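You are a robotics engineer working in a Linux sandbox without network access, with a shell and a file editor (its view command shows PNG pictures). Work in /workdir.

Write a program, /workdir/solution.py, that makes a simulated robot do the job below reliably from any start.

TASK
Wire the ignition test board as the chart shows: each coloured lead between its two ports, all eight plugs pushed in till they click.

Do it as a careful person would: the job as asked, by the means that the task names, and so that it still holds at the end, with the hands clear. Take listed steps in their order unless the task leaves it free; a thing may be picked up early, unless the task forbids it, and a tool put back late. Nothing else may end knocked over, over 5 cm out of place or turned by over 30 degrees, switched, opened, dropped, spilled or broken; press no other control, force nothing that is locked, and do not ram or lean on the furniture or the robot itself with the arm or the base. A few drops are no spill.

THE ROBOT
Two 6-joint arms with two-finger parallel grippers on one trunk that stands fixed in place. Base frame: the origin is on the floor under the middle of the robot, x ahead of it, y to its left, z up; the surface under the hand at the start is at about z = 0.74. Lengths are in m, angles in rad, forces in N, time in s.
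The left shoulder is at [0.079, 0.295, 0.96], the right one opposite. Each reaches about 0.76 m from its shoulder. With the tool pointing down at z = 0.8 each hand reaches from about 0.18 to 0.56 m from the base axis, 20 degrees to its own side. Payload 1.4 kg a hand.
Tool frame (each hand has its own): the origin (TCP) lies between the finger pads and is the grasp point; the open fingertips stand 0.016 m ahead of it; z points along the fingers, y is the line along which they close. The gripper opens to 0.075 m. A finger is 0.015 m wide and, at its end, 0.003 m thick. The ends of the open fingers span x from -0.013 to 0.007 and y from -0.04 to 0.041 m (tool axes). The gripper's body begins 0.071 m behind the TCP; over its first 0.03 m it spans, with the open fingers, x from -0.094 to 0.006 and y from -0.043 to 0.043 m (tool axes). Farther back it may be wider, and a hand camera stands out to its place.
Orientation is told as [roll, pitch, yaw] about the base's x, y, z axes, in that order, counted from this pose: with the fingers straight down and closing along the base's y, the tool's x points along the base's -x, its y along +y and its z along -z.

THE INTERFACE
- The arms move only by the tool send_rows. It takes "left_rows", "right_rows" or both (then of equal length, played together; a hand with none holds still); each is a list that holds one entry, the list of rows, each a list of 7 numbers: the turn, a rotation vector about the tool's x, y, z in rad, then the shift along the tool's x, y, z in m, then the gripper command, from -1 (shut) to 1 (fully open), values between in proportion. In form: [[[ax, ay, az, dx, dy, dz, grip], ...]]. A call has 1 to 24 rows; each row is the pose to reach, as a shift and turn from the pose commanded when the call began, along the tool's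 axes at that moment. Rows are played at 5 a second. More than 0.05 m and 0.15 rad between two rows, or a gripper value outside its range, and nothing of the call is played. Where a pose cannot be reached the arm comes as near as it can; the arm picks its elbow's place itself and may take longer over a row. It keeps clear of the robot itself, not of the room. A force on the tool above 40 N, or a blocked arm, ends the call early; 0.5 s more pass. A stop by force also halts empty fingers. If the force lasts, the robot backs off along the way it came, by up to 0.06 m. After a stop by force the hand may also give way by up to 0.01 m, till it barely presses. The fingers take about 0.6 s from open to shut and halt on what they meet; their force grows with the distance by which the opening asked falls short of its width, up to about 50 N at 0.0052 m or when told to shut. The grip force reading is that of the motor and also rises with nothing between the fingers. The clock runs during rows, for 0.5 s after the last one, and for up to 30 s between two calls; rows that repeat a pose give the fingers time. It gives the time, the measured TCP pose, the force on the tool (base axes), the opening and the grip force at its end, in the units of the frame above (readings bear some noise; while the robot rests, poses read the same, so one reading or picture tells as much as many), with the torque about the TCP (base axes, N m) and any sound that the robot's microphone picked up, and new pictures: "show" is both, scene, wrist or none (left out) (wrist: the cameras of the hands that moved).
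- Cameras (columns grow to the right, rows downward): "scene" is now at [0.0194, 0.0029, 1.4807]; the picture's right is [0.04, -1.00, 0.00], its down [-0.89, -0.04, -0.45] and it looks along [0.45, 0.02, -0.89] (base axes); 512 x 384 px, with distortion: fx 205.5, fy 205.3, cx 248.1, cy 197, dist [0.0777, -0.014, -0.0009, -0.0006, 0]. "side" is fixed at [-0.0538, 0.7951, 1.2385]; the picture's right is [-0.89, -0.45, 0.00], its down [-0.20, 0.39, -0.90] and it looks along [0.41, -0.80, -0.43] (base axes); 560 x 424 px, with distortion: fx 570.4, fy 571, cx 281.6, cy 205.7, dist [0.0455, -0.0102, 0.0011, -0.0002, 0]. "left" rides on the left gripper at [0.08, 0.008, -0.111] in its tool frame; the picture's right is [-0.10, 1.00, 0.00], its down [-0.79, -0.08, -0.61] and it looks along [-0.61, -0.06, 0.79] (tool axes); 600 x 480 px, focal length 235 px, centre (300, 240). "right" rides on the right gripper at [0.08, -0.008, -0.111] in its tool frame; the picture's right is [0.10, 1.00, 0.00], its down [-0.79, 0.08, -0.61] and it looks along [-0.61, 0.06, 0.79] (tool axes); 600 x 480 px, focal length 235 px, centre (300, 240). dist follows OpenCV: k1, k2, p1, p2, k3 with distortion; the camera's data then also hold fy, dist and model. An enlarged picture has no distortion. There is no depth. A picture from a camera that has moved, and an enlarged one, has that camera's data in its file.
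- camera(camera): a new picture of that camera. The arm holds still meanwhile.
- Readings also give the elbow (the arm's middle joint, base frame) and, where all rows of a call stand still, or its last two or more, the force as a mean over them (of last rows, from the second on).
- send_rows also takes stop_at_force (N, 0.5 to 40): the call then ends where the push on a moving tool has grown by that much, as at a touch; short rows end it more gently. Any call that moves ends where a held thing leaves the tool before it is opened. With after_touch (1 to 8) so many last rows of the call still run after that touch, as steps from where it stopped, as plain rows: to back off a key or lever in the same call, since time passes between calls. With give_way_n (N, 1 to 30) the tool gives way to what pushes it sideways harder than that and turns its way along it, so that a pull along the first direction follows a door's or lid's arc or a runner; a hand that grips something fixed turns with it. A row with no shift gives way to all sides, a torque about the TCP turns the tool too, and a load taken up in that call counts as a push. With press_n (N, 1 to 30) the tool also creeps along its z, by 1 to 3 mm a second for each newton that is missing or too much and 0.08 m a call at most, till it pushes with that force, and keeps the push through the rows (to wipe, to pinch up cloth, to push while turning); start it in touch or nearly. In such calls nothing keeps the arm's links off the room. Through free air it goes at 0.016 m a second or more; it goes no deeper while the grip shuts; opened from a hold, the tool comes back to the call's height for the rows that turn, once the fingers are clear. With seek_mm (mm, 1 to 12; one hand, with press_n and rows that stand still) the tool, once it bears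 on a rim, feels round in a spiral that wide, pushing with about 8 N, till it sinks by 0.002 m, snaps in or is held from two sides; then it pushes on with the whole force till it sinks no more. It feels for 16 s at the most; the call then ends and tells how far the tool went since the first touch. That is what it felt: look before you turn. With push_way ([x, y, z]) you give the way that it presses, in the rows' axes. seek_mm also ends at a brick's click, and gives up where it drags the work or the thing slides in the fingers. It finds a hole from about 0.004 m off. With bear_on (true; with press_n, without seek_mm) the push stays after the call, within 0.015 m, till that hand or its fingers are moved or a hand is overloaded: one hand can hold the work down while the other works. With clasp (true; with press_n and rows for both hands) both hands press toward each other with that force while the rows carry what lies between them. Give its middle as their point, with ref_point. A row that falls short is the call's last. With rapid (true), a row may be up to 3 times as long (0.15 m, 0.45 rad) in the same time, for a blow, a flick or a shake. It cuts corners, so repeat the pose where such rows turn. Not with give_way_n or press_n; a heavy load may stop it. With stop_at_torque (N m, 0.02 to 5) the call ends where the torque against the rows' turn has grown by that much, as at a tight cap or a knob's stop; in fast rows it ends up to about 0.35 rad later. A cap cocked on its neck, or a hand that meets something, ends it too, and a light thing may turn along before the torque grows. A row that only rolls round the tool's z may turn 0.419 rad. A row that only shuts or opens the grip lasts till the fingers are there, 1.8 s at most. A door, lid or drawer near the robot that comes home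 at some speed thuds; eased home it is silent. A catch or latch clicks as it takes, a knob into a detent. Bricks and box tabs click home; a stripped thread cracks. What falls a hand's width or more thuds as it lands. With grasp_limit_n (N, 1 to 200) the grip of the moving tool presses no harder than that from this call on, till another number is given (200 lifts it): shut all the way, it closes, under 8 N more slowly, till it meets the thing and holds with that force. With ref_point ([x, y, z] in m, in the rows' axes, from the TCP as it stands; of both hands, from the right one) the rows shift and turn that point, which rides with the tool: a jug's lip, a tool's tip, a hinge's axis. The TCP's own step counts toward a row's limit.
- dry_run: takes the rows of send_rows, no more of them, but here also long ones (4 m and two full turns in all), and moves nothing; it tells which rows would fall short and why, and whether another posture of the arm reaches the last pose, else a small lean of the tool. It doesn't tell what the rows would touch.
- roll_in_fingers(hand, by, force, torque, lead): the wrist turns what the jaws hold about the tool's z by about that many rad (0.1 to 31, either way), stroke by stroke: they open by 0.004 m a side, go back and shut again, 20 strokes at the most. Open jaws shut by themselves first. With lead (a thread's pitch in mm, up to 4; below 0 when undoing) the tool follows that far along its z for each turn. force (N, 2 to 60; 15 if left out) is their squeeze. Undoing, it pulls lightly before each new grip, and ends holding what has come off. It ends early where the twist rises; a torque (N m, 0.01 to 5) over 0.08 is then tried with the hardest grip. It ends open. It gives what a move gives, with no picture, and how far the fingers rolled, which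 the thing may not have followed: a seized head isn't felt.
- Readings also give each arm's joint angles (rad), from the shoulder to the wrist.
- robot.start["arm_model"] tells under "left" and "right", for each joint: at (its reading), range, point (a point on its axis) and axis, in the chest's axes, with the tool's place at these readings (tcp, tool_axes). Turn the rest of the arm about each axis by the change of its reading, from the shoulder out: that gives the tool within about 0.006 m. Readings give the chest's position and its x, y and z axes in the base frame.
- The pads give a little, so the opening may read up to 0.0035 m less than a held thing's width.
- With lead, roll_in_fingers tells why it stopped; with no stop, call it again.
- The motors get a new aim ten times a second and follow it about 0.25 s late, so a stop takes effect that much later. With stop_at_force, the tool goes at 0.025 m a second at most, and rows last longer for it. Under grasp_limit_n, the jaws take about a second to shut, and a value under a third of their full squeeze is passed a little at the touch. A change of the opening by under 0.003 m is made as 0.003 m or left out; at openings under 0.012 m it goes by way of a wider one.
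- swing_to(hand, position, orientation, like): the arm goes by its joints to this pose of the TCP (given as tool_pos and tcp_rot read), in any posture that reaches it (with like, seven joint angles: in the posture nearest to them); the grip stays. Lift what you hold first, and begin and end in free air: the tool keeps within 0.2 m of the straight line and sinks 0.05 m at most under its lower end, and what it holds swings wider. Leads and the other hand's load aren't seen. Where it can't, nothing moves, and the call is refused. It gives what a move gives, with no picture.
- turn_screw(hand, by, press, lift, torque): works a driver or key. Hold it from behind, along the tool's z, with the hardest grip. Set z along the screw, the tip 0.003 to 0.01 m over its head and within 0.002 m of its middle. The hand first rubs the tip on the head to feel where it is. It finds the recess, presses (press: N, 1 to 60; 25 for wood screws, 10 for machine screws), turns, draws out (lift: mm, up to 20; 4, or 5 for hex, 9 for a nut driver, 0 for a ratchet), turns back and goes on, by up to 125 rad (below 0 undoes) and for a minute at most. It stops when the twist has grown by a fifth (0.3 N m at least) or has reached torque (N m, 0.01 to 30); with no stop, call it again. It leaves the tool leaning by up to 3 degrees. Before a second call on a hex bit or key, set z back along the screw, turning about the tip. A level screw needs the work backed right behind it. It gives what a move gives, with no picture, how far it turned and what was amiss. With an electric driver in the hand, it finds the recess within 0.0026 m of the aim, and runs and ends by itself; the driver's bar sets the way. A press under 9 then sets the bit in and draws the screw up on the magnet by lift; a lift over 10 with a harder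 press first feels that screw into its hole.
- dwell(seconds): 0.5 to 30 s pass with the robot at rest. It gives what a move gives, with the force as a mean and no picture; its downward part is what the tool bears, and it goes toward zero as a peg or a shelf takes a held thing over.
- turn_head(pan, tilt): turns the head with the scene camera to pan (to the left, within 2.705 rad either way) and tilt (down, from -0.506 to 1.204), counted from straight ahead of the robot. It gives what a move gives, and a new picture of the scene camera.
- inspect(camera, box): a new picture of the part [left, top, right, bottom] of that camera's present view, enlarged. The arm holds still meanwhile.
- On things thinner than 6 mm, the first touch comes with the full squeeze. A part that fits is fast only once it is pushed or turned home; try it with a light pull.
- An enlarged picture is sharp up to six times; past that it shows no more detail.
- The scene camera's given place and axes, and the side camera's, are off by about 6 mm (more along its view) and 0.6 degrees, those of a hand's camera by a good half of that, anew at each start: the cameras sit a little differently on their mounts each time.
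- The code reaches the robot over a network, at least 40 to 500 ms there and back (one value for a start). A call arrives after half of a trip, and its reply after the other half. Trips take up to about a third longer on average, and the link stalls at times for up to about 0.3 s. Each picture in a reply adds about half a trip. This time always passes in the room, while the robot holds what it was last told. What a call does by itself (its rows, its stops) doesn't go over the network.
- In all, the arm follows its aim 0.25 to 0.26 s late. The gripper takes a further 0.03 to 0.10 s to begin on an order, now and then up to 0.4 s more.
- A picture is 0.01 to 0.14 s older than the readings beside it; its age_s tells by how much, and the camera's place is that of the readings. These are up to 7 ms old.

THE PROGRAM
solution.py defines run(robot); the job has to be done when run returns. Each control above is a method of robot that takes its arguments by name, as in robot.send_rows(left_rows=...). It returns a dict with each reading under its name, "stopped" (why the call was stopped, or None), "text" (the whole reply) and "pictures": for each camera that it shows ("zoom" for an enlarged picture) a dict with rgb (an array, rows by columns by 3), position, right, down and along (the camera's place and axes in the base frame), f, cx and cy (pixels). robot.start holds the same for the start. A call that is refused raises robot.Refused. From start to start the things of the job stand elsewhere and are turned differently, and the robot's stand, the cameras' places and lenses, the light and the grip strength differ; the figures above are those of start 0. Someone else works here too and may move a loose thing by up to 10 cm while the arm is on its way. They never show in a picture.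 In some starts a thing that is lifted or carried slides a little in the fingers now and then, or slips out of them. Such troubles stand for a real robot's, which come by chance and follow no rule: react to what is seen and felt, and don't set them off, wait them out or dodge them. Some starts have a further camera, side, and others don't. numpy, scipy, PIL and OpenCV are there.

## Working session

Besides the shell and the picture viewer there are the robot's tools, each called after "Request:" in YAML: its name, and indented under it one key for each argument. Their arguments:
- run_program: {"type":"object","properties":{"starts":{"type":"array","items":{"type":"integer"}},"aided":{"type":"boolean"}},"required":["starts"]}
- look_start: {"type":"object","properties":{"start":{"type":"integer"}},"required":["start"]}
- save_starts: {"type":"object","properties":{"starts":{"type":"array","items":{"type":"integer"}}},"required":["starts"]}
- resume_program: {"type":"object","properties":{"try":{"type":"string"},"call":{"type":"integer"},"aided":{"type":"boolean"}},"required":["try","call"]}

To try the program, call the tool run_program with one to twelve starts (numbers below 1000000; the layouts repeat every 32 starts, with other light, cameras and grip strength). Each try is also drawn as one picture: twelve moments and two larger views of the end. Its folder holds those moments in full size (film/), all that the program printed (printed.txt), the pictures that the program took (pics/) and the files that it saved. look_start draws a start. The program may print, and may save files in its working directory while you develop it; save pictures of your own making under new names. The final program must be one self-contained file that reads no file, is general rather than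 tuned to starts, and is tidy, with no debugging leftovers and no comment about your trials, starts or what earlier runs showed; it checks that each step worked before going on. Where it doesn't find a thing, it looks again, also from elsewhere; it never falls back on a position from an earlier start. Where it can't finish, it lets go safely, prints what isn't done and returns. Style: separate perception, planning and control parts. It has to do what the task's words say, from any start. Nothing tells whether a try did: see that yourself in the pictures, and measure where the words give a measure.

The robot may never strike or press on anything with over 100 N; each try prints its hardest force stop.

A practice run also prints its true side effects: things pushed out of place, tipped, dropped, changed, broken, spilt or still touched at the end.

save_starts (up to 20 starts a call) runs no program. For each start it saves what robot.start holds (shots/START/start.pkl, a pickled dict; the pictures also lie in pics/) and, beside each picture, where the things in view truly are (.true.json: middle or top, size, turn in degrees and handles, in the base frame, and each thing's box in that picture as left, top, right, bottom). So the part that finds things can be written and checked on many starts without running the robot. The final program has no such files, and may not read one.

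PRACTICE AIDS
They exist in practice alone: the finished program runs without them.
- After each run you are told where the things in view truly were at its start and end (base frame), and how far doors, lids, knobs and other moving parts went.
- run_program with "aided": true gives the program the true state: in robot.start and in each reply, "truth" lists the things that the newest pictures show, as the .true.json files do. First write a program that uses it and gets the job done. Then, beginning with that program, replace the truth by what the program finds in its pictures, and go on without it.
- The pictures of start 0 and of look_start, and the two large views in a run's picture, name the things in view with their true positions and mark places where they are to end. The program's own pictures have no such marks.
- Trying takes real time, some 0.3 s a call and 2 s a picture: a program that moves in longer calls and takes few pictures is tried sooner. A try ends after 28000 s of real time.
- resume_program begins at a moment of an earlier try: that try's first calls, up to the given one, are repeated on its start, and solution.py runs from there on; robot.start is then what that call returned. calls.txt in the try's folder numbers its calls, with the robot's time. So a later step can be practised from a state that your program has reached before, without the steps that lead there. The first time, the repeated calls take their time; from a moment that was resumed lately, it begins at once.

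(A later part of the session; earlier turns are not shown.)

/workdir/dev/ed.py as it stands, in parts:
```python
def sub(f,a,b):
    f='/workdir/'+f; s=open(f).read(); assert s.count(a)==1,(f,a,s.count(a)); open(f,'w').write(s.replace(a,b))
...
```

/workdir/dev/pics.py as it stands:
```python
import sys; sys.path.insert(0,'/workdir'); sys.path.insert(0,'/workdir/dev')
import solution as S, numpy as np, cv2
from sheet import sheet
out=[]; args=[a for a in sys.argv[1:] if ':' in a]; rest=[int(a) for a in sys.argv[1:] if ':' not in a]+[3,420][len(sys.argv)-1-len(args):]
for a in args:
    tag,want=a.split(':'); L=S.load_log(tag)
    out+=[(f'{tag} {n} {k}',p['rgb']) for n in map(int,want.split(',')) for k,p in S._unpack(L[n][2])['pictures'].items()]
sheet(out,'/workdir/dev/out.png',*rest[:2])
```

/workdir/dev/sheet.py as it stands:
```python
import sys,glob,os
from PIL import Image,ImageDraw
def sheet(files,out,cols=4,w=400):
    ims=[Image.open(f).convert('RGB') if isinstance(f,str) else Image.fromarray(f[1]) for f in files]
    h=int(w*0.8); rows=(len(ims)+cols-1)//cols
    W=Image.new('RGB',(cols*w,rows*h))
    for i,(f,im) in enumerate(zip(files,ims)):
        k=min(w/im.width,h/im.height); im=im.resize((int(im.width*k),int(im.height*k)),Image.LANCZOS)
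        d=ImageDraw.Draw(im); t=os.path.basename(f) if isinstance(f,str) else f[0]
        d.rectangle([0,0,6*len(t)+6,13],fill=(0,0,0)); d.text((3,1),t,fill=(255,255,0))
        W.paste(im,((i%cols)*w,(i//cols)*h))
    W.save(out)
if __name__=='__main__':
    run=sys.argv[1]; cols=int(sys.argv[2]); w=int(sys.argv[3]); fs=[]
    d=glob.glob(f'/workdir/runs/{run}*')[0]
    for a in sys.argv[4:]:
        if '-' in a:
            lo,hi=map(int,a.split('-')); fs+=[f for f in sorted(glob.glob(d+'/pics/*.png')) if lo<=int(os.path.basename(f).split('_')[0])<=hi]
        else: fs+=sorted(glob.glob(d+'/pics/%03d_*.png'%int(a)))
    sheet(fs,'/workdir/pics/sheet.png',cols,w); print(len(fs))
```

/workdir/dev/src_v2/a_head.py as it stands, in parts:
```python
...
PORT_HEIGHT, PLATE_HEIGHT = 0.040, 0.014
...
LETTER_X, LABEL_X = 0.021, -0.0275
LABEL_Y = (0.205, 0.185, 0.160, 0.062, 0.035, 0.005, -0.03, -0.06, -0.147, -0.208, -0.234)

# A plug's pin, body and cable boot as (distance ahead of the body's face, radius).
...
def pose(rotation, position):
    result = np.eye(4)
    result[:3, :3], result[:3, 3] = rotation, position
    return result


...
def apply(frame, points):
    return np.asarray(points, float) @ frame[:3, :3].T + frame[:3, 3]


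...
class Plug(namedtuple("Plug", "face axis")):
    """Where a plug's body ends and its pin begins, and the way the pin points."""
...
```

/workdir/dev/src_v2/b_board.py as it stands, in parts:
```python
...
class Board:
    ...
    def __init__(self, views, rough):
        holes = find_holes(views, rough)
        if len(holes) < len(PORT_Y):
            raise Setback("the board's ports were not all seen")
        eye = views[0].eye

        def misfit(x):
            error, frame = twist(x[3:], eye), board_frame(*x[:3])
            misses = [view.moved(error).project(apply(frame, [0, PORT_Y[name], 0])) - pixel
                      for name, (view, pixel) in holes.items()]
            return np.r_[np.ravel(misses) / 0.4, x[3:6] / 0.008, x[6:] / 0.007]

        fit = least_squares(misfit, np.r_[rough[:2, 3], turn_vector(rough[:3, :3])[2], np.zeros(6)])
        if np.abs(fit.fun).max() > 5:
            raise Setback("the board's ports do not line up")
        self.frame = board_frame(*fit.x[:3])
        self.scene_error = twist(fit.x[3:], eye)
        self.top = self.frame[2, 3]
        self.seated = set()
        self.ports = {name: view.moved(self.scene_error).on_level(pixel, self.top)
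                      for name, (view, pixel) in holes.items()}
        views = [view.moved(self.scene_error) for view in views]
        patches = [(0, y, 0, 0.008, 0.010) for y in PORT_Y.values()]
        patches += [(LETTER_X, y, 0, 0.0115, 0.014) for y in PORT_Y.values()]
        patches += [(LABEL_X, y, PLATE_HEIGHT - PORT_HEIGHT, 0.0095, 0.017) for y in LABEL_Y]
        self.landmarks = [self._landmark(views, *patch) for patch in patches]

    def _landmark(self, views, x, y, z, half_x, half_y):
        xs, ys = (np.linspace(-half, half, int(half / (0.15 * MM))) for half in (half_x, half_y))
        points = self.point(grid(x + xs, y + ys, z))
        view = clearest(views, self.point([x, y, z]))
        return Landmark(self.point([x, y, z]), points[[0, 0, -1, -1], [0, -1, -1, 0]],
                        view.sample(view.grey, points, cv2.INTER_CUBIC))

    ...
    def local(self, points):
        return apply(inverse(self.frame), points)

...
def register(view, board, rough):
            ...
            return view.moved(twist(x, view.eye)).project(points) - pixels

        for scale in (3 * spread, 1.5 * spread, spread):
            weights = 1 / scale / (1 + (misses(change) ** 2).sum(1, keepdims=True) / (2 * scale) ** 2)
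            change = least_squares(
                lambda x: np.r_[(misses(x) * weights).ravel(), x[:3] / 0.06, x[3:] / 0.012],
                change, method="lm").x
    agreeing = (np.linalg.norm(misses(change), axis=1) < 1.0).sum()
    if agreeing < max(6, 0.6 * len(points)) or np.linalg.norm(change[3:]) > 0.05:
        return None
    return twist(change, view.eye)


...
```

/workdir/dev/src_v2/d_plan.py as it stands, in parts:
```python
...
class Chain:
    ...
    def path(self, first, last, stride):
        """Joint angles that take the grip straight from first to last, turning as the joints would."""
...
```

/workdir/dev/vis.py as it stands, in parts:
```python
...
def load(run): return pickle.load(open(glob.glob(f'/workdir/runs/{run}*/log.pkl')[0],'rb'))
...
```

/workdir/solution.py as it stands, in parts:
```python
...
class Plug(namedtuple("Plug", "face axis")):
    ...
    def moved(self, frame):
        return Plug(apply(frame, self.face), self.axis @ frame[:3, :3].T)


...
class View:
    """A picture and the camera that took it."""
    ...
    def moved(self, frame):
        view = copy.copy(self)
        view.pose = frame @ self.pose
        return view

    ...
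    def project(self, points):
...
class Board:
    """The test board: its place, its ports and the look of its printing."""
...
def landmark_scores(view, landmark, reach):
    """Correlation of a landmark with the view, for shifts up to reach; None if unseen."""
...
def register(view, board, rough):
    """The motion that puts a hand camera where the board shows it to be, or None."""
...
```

```bash
cd /workdir && ls runs/023_start0/film | head -20; python3 - <<'E'
import sys; sys.path.insert(0,'dev')
from sheet import sheet
import cv2,glob
f=sorted(glob.glob('runs/023_start0/film/*'))
sheet([(x[-20:],cv2.imread(x)[...,::-1]) for x in (f[7],f[-1])]+[('scene',cv2.imread('start0/pics/000_scene.png')[...,::-1])],'dev/out.png',3,560)
E
grep -h "meet" runs/023_start*/trace.txt | cut -c1-200 | head -20
```

```text
00_0s.png
01_29s.png
02_51s.png
03_75s.png
04_101s.png
05_127s.png
06_163s.png
07_206s.png
08_257s.png
09_323s.png
10_404s.png
11_488s.png
135 TXT ["left hand out of reach, approached as far as the arm can: row 5 (row 5: the arm would meet the robot's body; short by 0.01 m and 0.14 rad)"]
137 TXT ["left hand out of reach, approached as far as the arm can: row 1 (row 1: the arm would meet the robot's body; short by 0.005 m and 0.122 rad)"]
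139 TXT ["left hand out of reach, approached as far as the arm can: row 1 (row 1: the arm would meet the robot's body; short by 0.014 m and 0.122 rad)"]
175 TXT ['right hand out of reach, approached as far as the arm can: row 12 (row 12: the arm would meet the other arm; short by 0.013 m and 0.035 rad)']
178 TXT ['right hand out of reach, approached as far as the arm can: row 1 (row 1: the arm would meet the other arm; short by 0.005 m and 0.105 rad)']
180 TXT ['right hand out of reach, approached as far as the arm can: row 1 (row 1: the arm would meet the other arm; short by 0.014 m and 0.087 rad)']
214 TXT ['right hand out of reach, approached as far as the arm can: row 14 (row 14: the arm would meet the other arm; short by 0.004 m and 0.035 rad)']
215 TXT ['right hand out of reach, approached as far as the arm can: row 1 (row 1: the arm would meet the other arm; short by 0.016 m and 0.017 rad)']
218 TXT ['left hand out of reach, approached as far as the arm can: row 1 (row 1: the arm would meet the other arm; short by 0.036 m and 0.122 rad)']
224 TXT ["right hand out of reach, approached as far as the arm can: row 7 (row 7: the arm would meet the robot's body; short by 0.014 m and 0.052 rad)", "stopped in row 8 (right hand): the arm was bl
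467 TXT ['right hand out of reach, approached as far as the arm can: row 16 (row 16: the arm would meet the other arm; short by 0.012 m and 0.122 rad)', 'the left forearm leant on something, up to 7 N
480 TXT ['right hand out of reach, approached as far as the arm can: row 5 (row 5: the arm would meet the other arm; short by 0.007 m and 0.035 rad)', 'the left forearm leant on something, up to 5 N']
483 TXT ['right hand out of reach, approached as far as the arm can: row 1 (row 1: the arm would meet the other arm; short by 0.008 m and 0.122 rad)', 'the left forearm leant on something, up to 6 N']
494 TXT ['left hand out of reach, approached as far as the arm can: row 1 (row 1: the arm would meet the other arm; short by 0.031 m and 0.035 rad)']
392 TXT ["right hand out of reach, approached as far as the arm can: row 14 (row 14: the arm would meet the robot's body; short by 0.004 m and 0.0 rad)"]
```

View /workdir/dev/out.png

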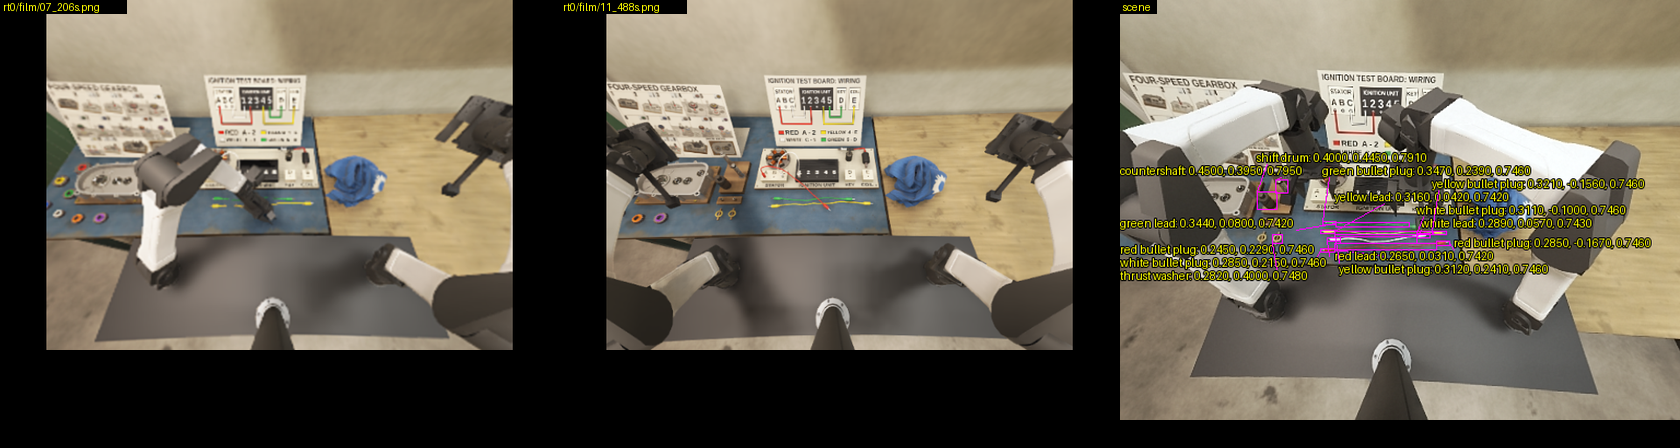

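```bash
cd /workdir && grep fingers runs/02[13]_start*/trace.txt | cut -c6-80 | tr '\n' ';'; python3 dev/pics.py 023.1:2,4,6,8,10 023.4:2,4,6 4 400
```

```text
021_start0/trace.txt:  2 fingers [-0.9 3.1 -0.6];021_start0/trace.txt:  4 fingers [2.4 1.8 -5.8];021_start3/trace.txt:  2 fingers [5.2 1.1 -6.3];021_start3/trace.txt:  4 fingers [-2.0 2.8 -1.1];021_start4/trace.txt:  2 fingers None;021_start4/trace.txt:  4 fingers [2.4 2.0 -3.5];021_start4/trace.txt:  6 fingers [0.1 0.6 -4.8];021_start7/trace.txt:  2 fingers [1.1 -0.7 0.5];021_start7/trace.txt:  4 fingers [5.3 0.3 -6.3];021_start7/trace.txt: 33 SETBACK could not get the fingers round the white ;021_start7/trace.txt:    raise Setback("could not get the fingers round the;021_start7/trace.txt:<run_path>.Setback: could not get the fingers round th;023_start0/trace.txt:  2 fingers [-0.9 3.1 -0.6];023_start0/trace.txt:  4 fingers [2.4 1.8 -5.8];023_start1/trace.txt:  2 fingers None;023_start1/trace.txt:  4 fingers None;023_start1/trace.txt:  6 fingers None;023_start1/trace.txt:  8 fingers [-2.0 -1.8 -3.4];023_start1/trace.txt: 10 fingers [-3.6 -2.0 1.2];023_start4/trace.txt:  2 fingers None;023_start4/trace.txt:  4 fingers [2.4 2.0 -3.5];023_start4/trace.txt:  6 fingers [0.1 0.6 -4.8];023_start7/trace.txt:  2 fingers [1.0 -0.8 0.7];023_start7/trace.txt:  4 fingers [5.3 0.3 -6.3];
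```

View /workdir/dev/out.png

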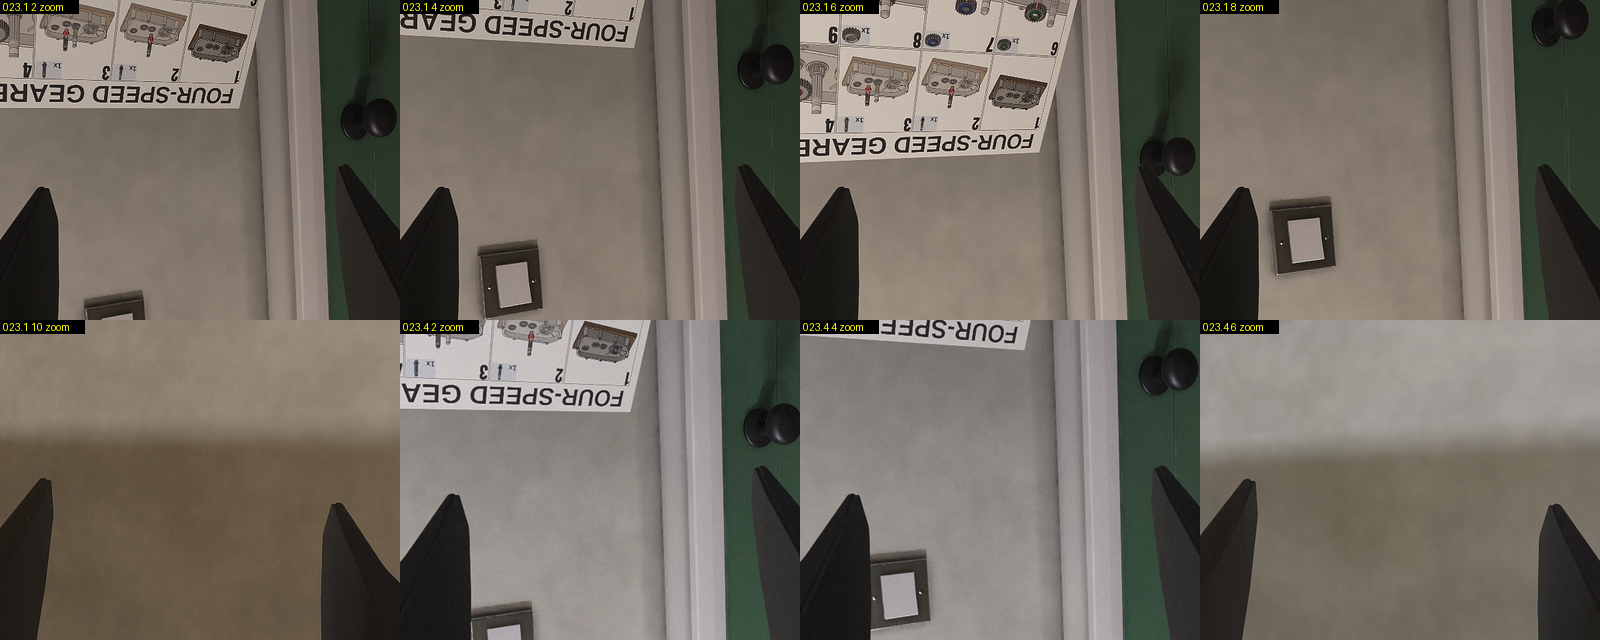

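```bash
cd /workdir && cat > dev/t31.py <<'E'
import sys,pickle,time; sys.path.insert(0,'/workdir'); sys.path.insert(0,'/workdir/dev')
import solution as S, numpy as np, cv2
from solution import *
from sheet import sheet
out=[]
for a in sys.argv[1:]:
    tag,n=a.split(':'); D=pickle.load(open(f'/workdir/dev/set_{tag}.pkl','rb'))
    b=Board([View(v) for v in D['board'][0]],D['board'][1])
    d=[d for d in D['reg'] if d['n']==int(n)][0]; v=View(d['view']); im=cv2.resize(v.rgb.astype(np.uint8),None,fx=2,fy=2)
    r=register(v,b,d['rough'])
    if r is not None: v=v.moved(r)
    for lm in b.landmarks:
        sc=landmark_scores(v,lm,9 if r is None else 3)
        if sc is None: continue
        cv2.polylines(im,[np.int32(v.project(lm.corners)*2)],True,(0,255,0) if sc.max()>.65 else (255,0,0),1)
    out.append((a+(' ok' if r is not None else ' none'),im))
sheet(out,'/workdir/dev/out.png',2,760)
E
python3 dev/t31.py 023.7:12 023.7:415 023.7:392 023.4:425
```

```text
(no output)
```

View /workdir/dev/out.png

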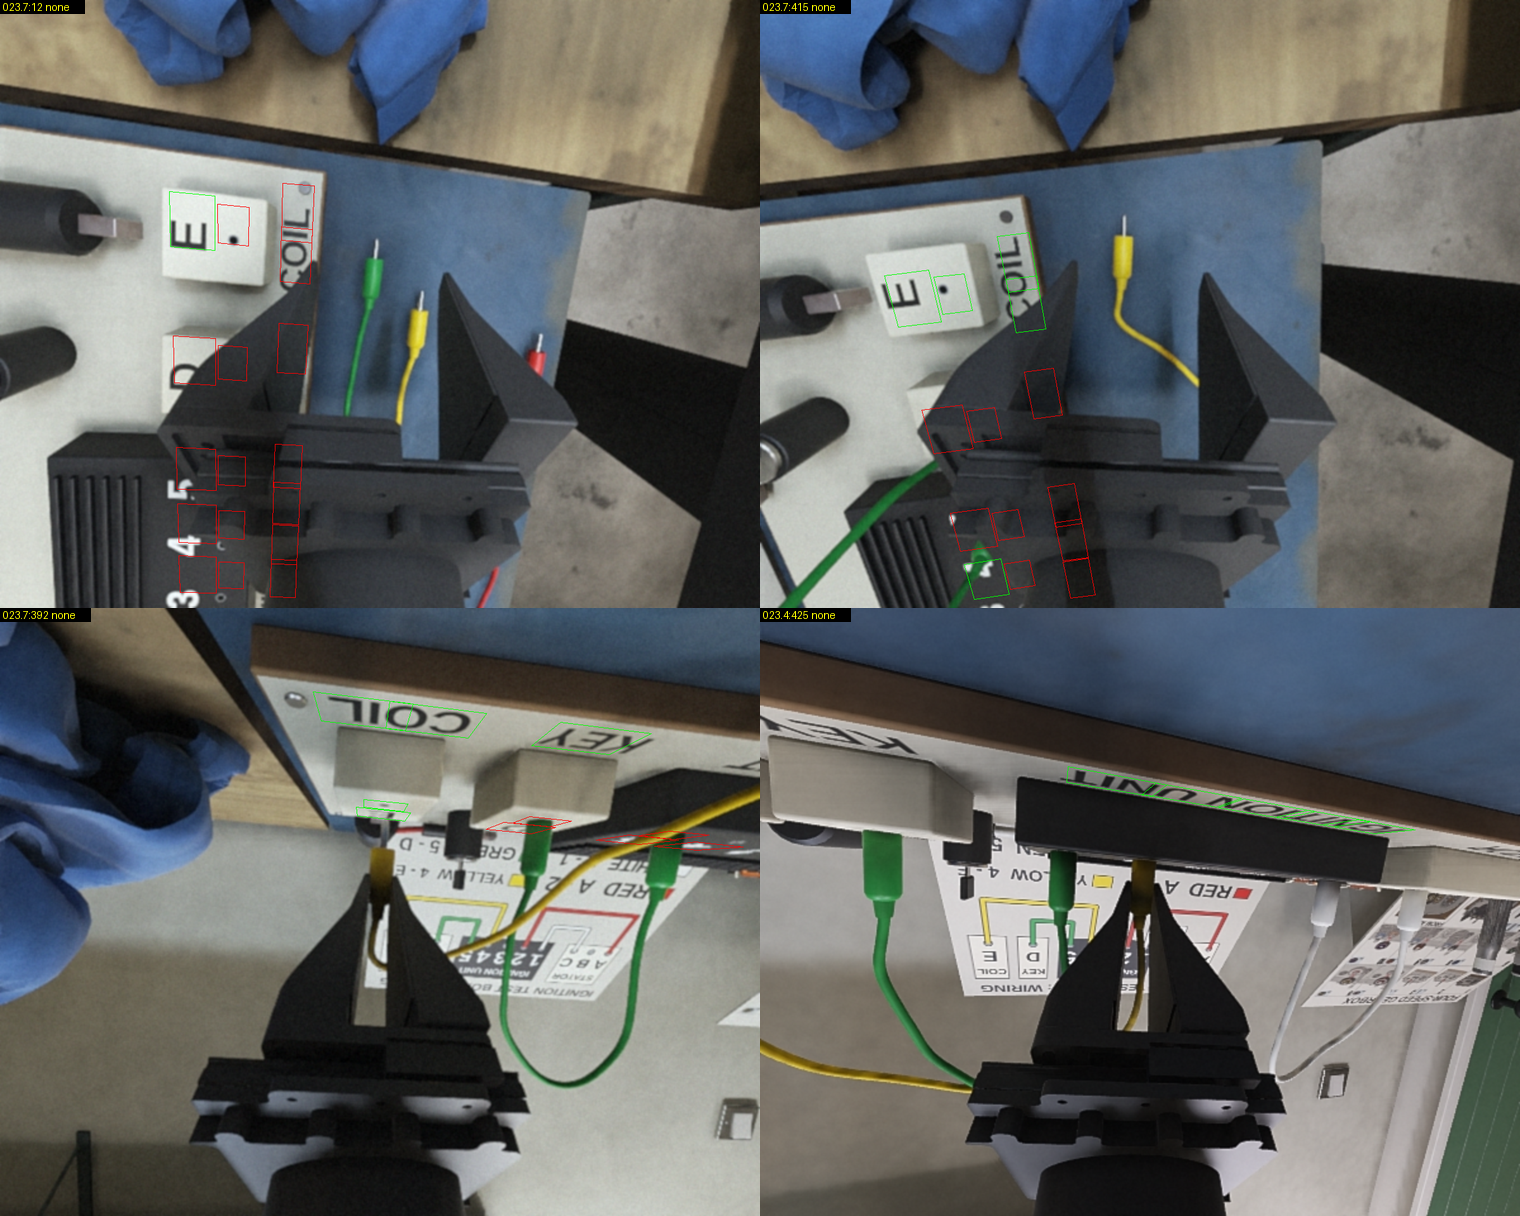

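```bash
cd /workdir && python3 - <<'E'
import sys; sys.path.insert(0,'dev')
from ed import *
sub('src/b_board.py','''        patches += [(LABEL_X, y, PLATE_HEIGHT - PORT_HEIGHT, 0.0095, 0.017) for y in LABEL_Y]
        self.landmarks = [self._landmark(views, *patch) for patch in patches]
''','''        labels = [self._landmark(views, LABEL_X, y, PLATE_HEIGHT - PORT_HEIGHT, 0.0095, 0.012)
                  for y in np.linspace(-0.256, 0.256, 39)]
        ink = np.array([label.image[12:-12, 30:-30].std(1).mean() for label in labels])
        self.landmarks = [self._landmark(views, *patch) for patch in patches]
        self.landmarks += [label for label, amount in zip(labels, ink) if amount > 0.2 * ink.max()]
''')
sub('src/b_board.py','agreeing < max(6, 0.6 * len(points))','agreeing < max(5, 0.6 * len(points))')
sub('src/a_head.py','''LABEL_Y = (0.205, 0.185, 0.160, 0.062, 0.035, 0.005, -0.03, -0.06, -0.147, -0.208, -0.234)
''','')
E
dev/build.sh dev
cat > dev/ev_reg.py <<'E'
import sys,pickle,time; sys.path.insert(0,'/workdir')
import solution as S, numpy as np
from solution import *
from multiprocessing import Pool
def one(tag):
    D=pickle.load(open(f'/workdir/dev/set_{tag}.pkl','rb')); out=[]
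    b=Board([View(v) for v in D['board'][0]],D['board'][1]); print(len(b.landmarks),[int(b.local(l.middle)[1]*1e3) for l in b.landmarks[20:]])
    for d in D['reg']:
        v=View(d['view']); t0=time.time(); r=register(v,b,d['rough']); p=Plug(*d['held'][0]).tip if d['held'] else v.eye+.17*v.pose[:3,2]
        e=None if r is None or d['old'] is None else (apply(r,p)-apply(d['old'],p))*1e3
        out.append((tag[-1],d['n'],d['rough'],d['old'] is not None,r is not None,bool(d['held']),e,time.time()-t0, None if r is None or not d['held'] else np.round((apply(r,p)-b.ports[d['held'][1]])*1e3,1)))
    return out
if __name__=='__main__':
    R=sum(Pool(2).map(one,sys.argv[1:]),[])
    print('time',np.mean([r[7] for r in R]))
    print('none:',[(r[0],r[1],int(r[2]),int(r[3])) for r in R if not r[4]])
    print('new:',[(r[0],r[1],r[8] is not None and r[8].tolist()) for r in R if r[4] and not r[3]])
    for h in (0,1):
        E=np.array([r[6] for r in R if r[6] is not None and r[5]==h]); print(h,len(E),E.mean(0).round(2),E.std(0).round(2),np.abs(E).max(0).round(1))
E
export OMP_NUM_THREADS=1; python3 dev/ev_reg.py 023.0 023.1 023.4 023.7
```

```text
45 [-256, -229, -215, -202, -161, -148, -134, -53, -40, -26, -13, 0, 13, 26, 40, 53, 67, 80, 148, 161, 175, 188, 202, 215, 256]
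45 [-255, -229, -215, -202, -161, -148, -134, -53, -40, -26, -13, 0, 13, 26, 40, 53, 67, 80, 148, 161, 175, 188, 202, 215, 256]
44 [-256, -229, -215, -161, -148, -134, -53, -40, -26, -13, 0, 13, 26, 40, 53, 67, 80, 148, 161, 175, 188, 202, 215, 256]
44 [-256, -229, -215, -161, -148, -134, -53, -40, -26, -13, 0, 13, 26, 40, 53, 67, 80, 148, 161, 175, 188, 202, 215, 256]
time 0.10592956240214998
none: [('1', 338, 1, 0), ('1', 338, 0, 0), ('1', 340, 1, 0), ('1', 340, 0, 0), ('1', 342, 1, 0), ('1', 342, 0, 0), ('1', 475, 0, 0), ('1', 481, 1, 0), ('1', 481, 0, 0), ('7', 12, 0, 0), ('7', 318, 1, 0), ('7', 318, 0, 0), ('7', 320, 1, 0), ('7', 320, 0, 0), ('7', 322, 1, 0), ('7', 322, 0, 0), ('7', 520, 0, 0)]
new: [('0', 219, False), ('0', 219, False), ('1', 465, False), ('1', 465, False), ('1', 475, False), ('1', 491, False), ('1', 491, False), ('4', 244, [0.3, -0.1, -13.0]), ('4', 244, [-0.2, -0.3, -13.2]), ('4', 425, [0.7, 0.2, -14.2]), ('4', 425, [0.8, 0.3, -14.2]), ('7', 12, False), ('7', 382, [-1.3, -7.9, -0.4]), ('7', 382, [-0.4, -7.8, -1.0]), ('7', 384, [-4.8, -10.8, -0.4]), ('7', 384, [-5.9, -11.1, -0.0]), ('7', 392, [0.5, 1.3, 6.2]), ('7', 392, [0.5, 1.3, 6.2]), ('7', 396, [0.9, -0.6, 7.6]), ('7', 398, [-1.4, -1.5, 3.6]), ('7', 398, [-1.4, -1.5, 3.6]), ('7', 400, [-5.5, -3.9, 7.4]), ('7', 400, [-5.5, -3.9, 7.4]), ('7', 402, [-9.2, -5.7, 12.1]), ('7', 402, [-9.2, -5.7, 12.1]), ('7', 415, False), ('7', 415, False), ('7', 434, [0.2, -6.6, 2.1]), ('7', 434, [0.3, -6.6, 2.1]), ('7', 436, [-3.3, -7.2, 5.9]), ('7', 436, [-3.3, -7.2, 5.9]), ('7', 438, [-6.5, -10.3, 10.3]), ('7', 438, [-6.5, -10.3, 10.3]), ('7', 450, False), ('7', 450, False), ('7', 478, [0.4, 0.2, -14.4]), ('7', 478, [0.7, 0.3, -14.8])]
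0 70 [-0.    0.01  0.01] [0.15 0.16 0.27] [0.8 0.7 1.3]
1 191 [-0.04 -0.    0.02] [0.17 0.09 0.15] [1.2 0.8 1.8]
```

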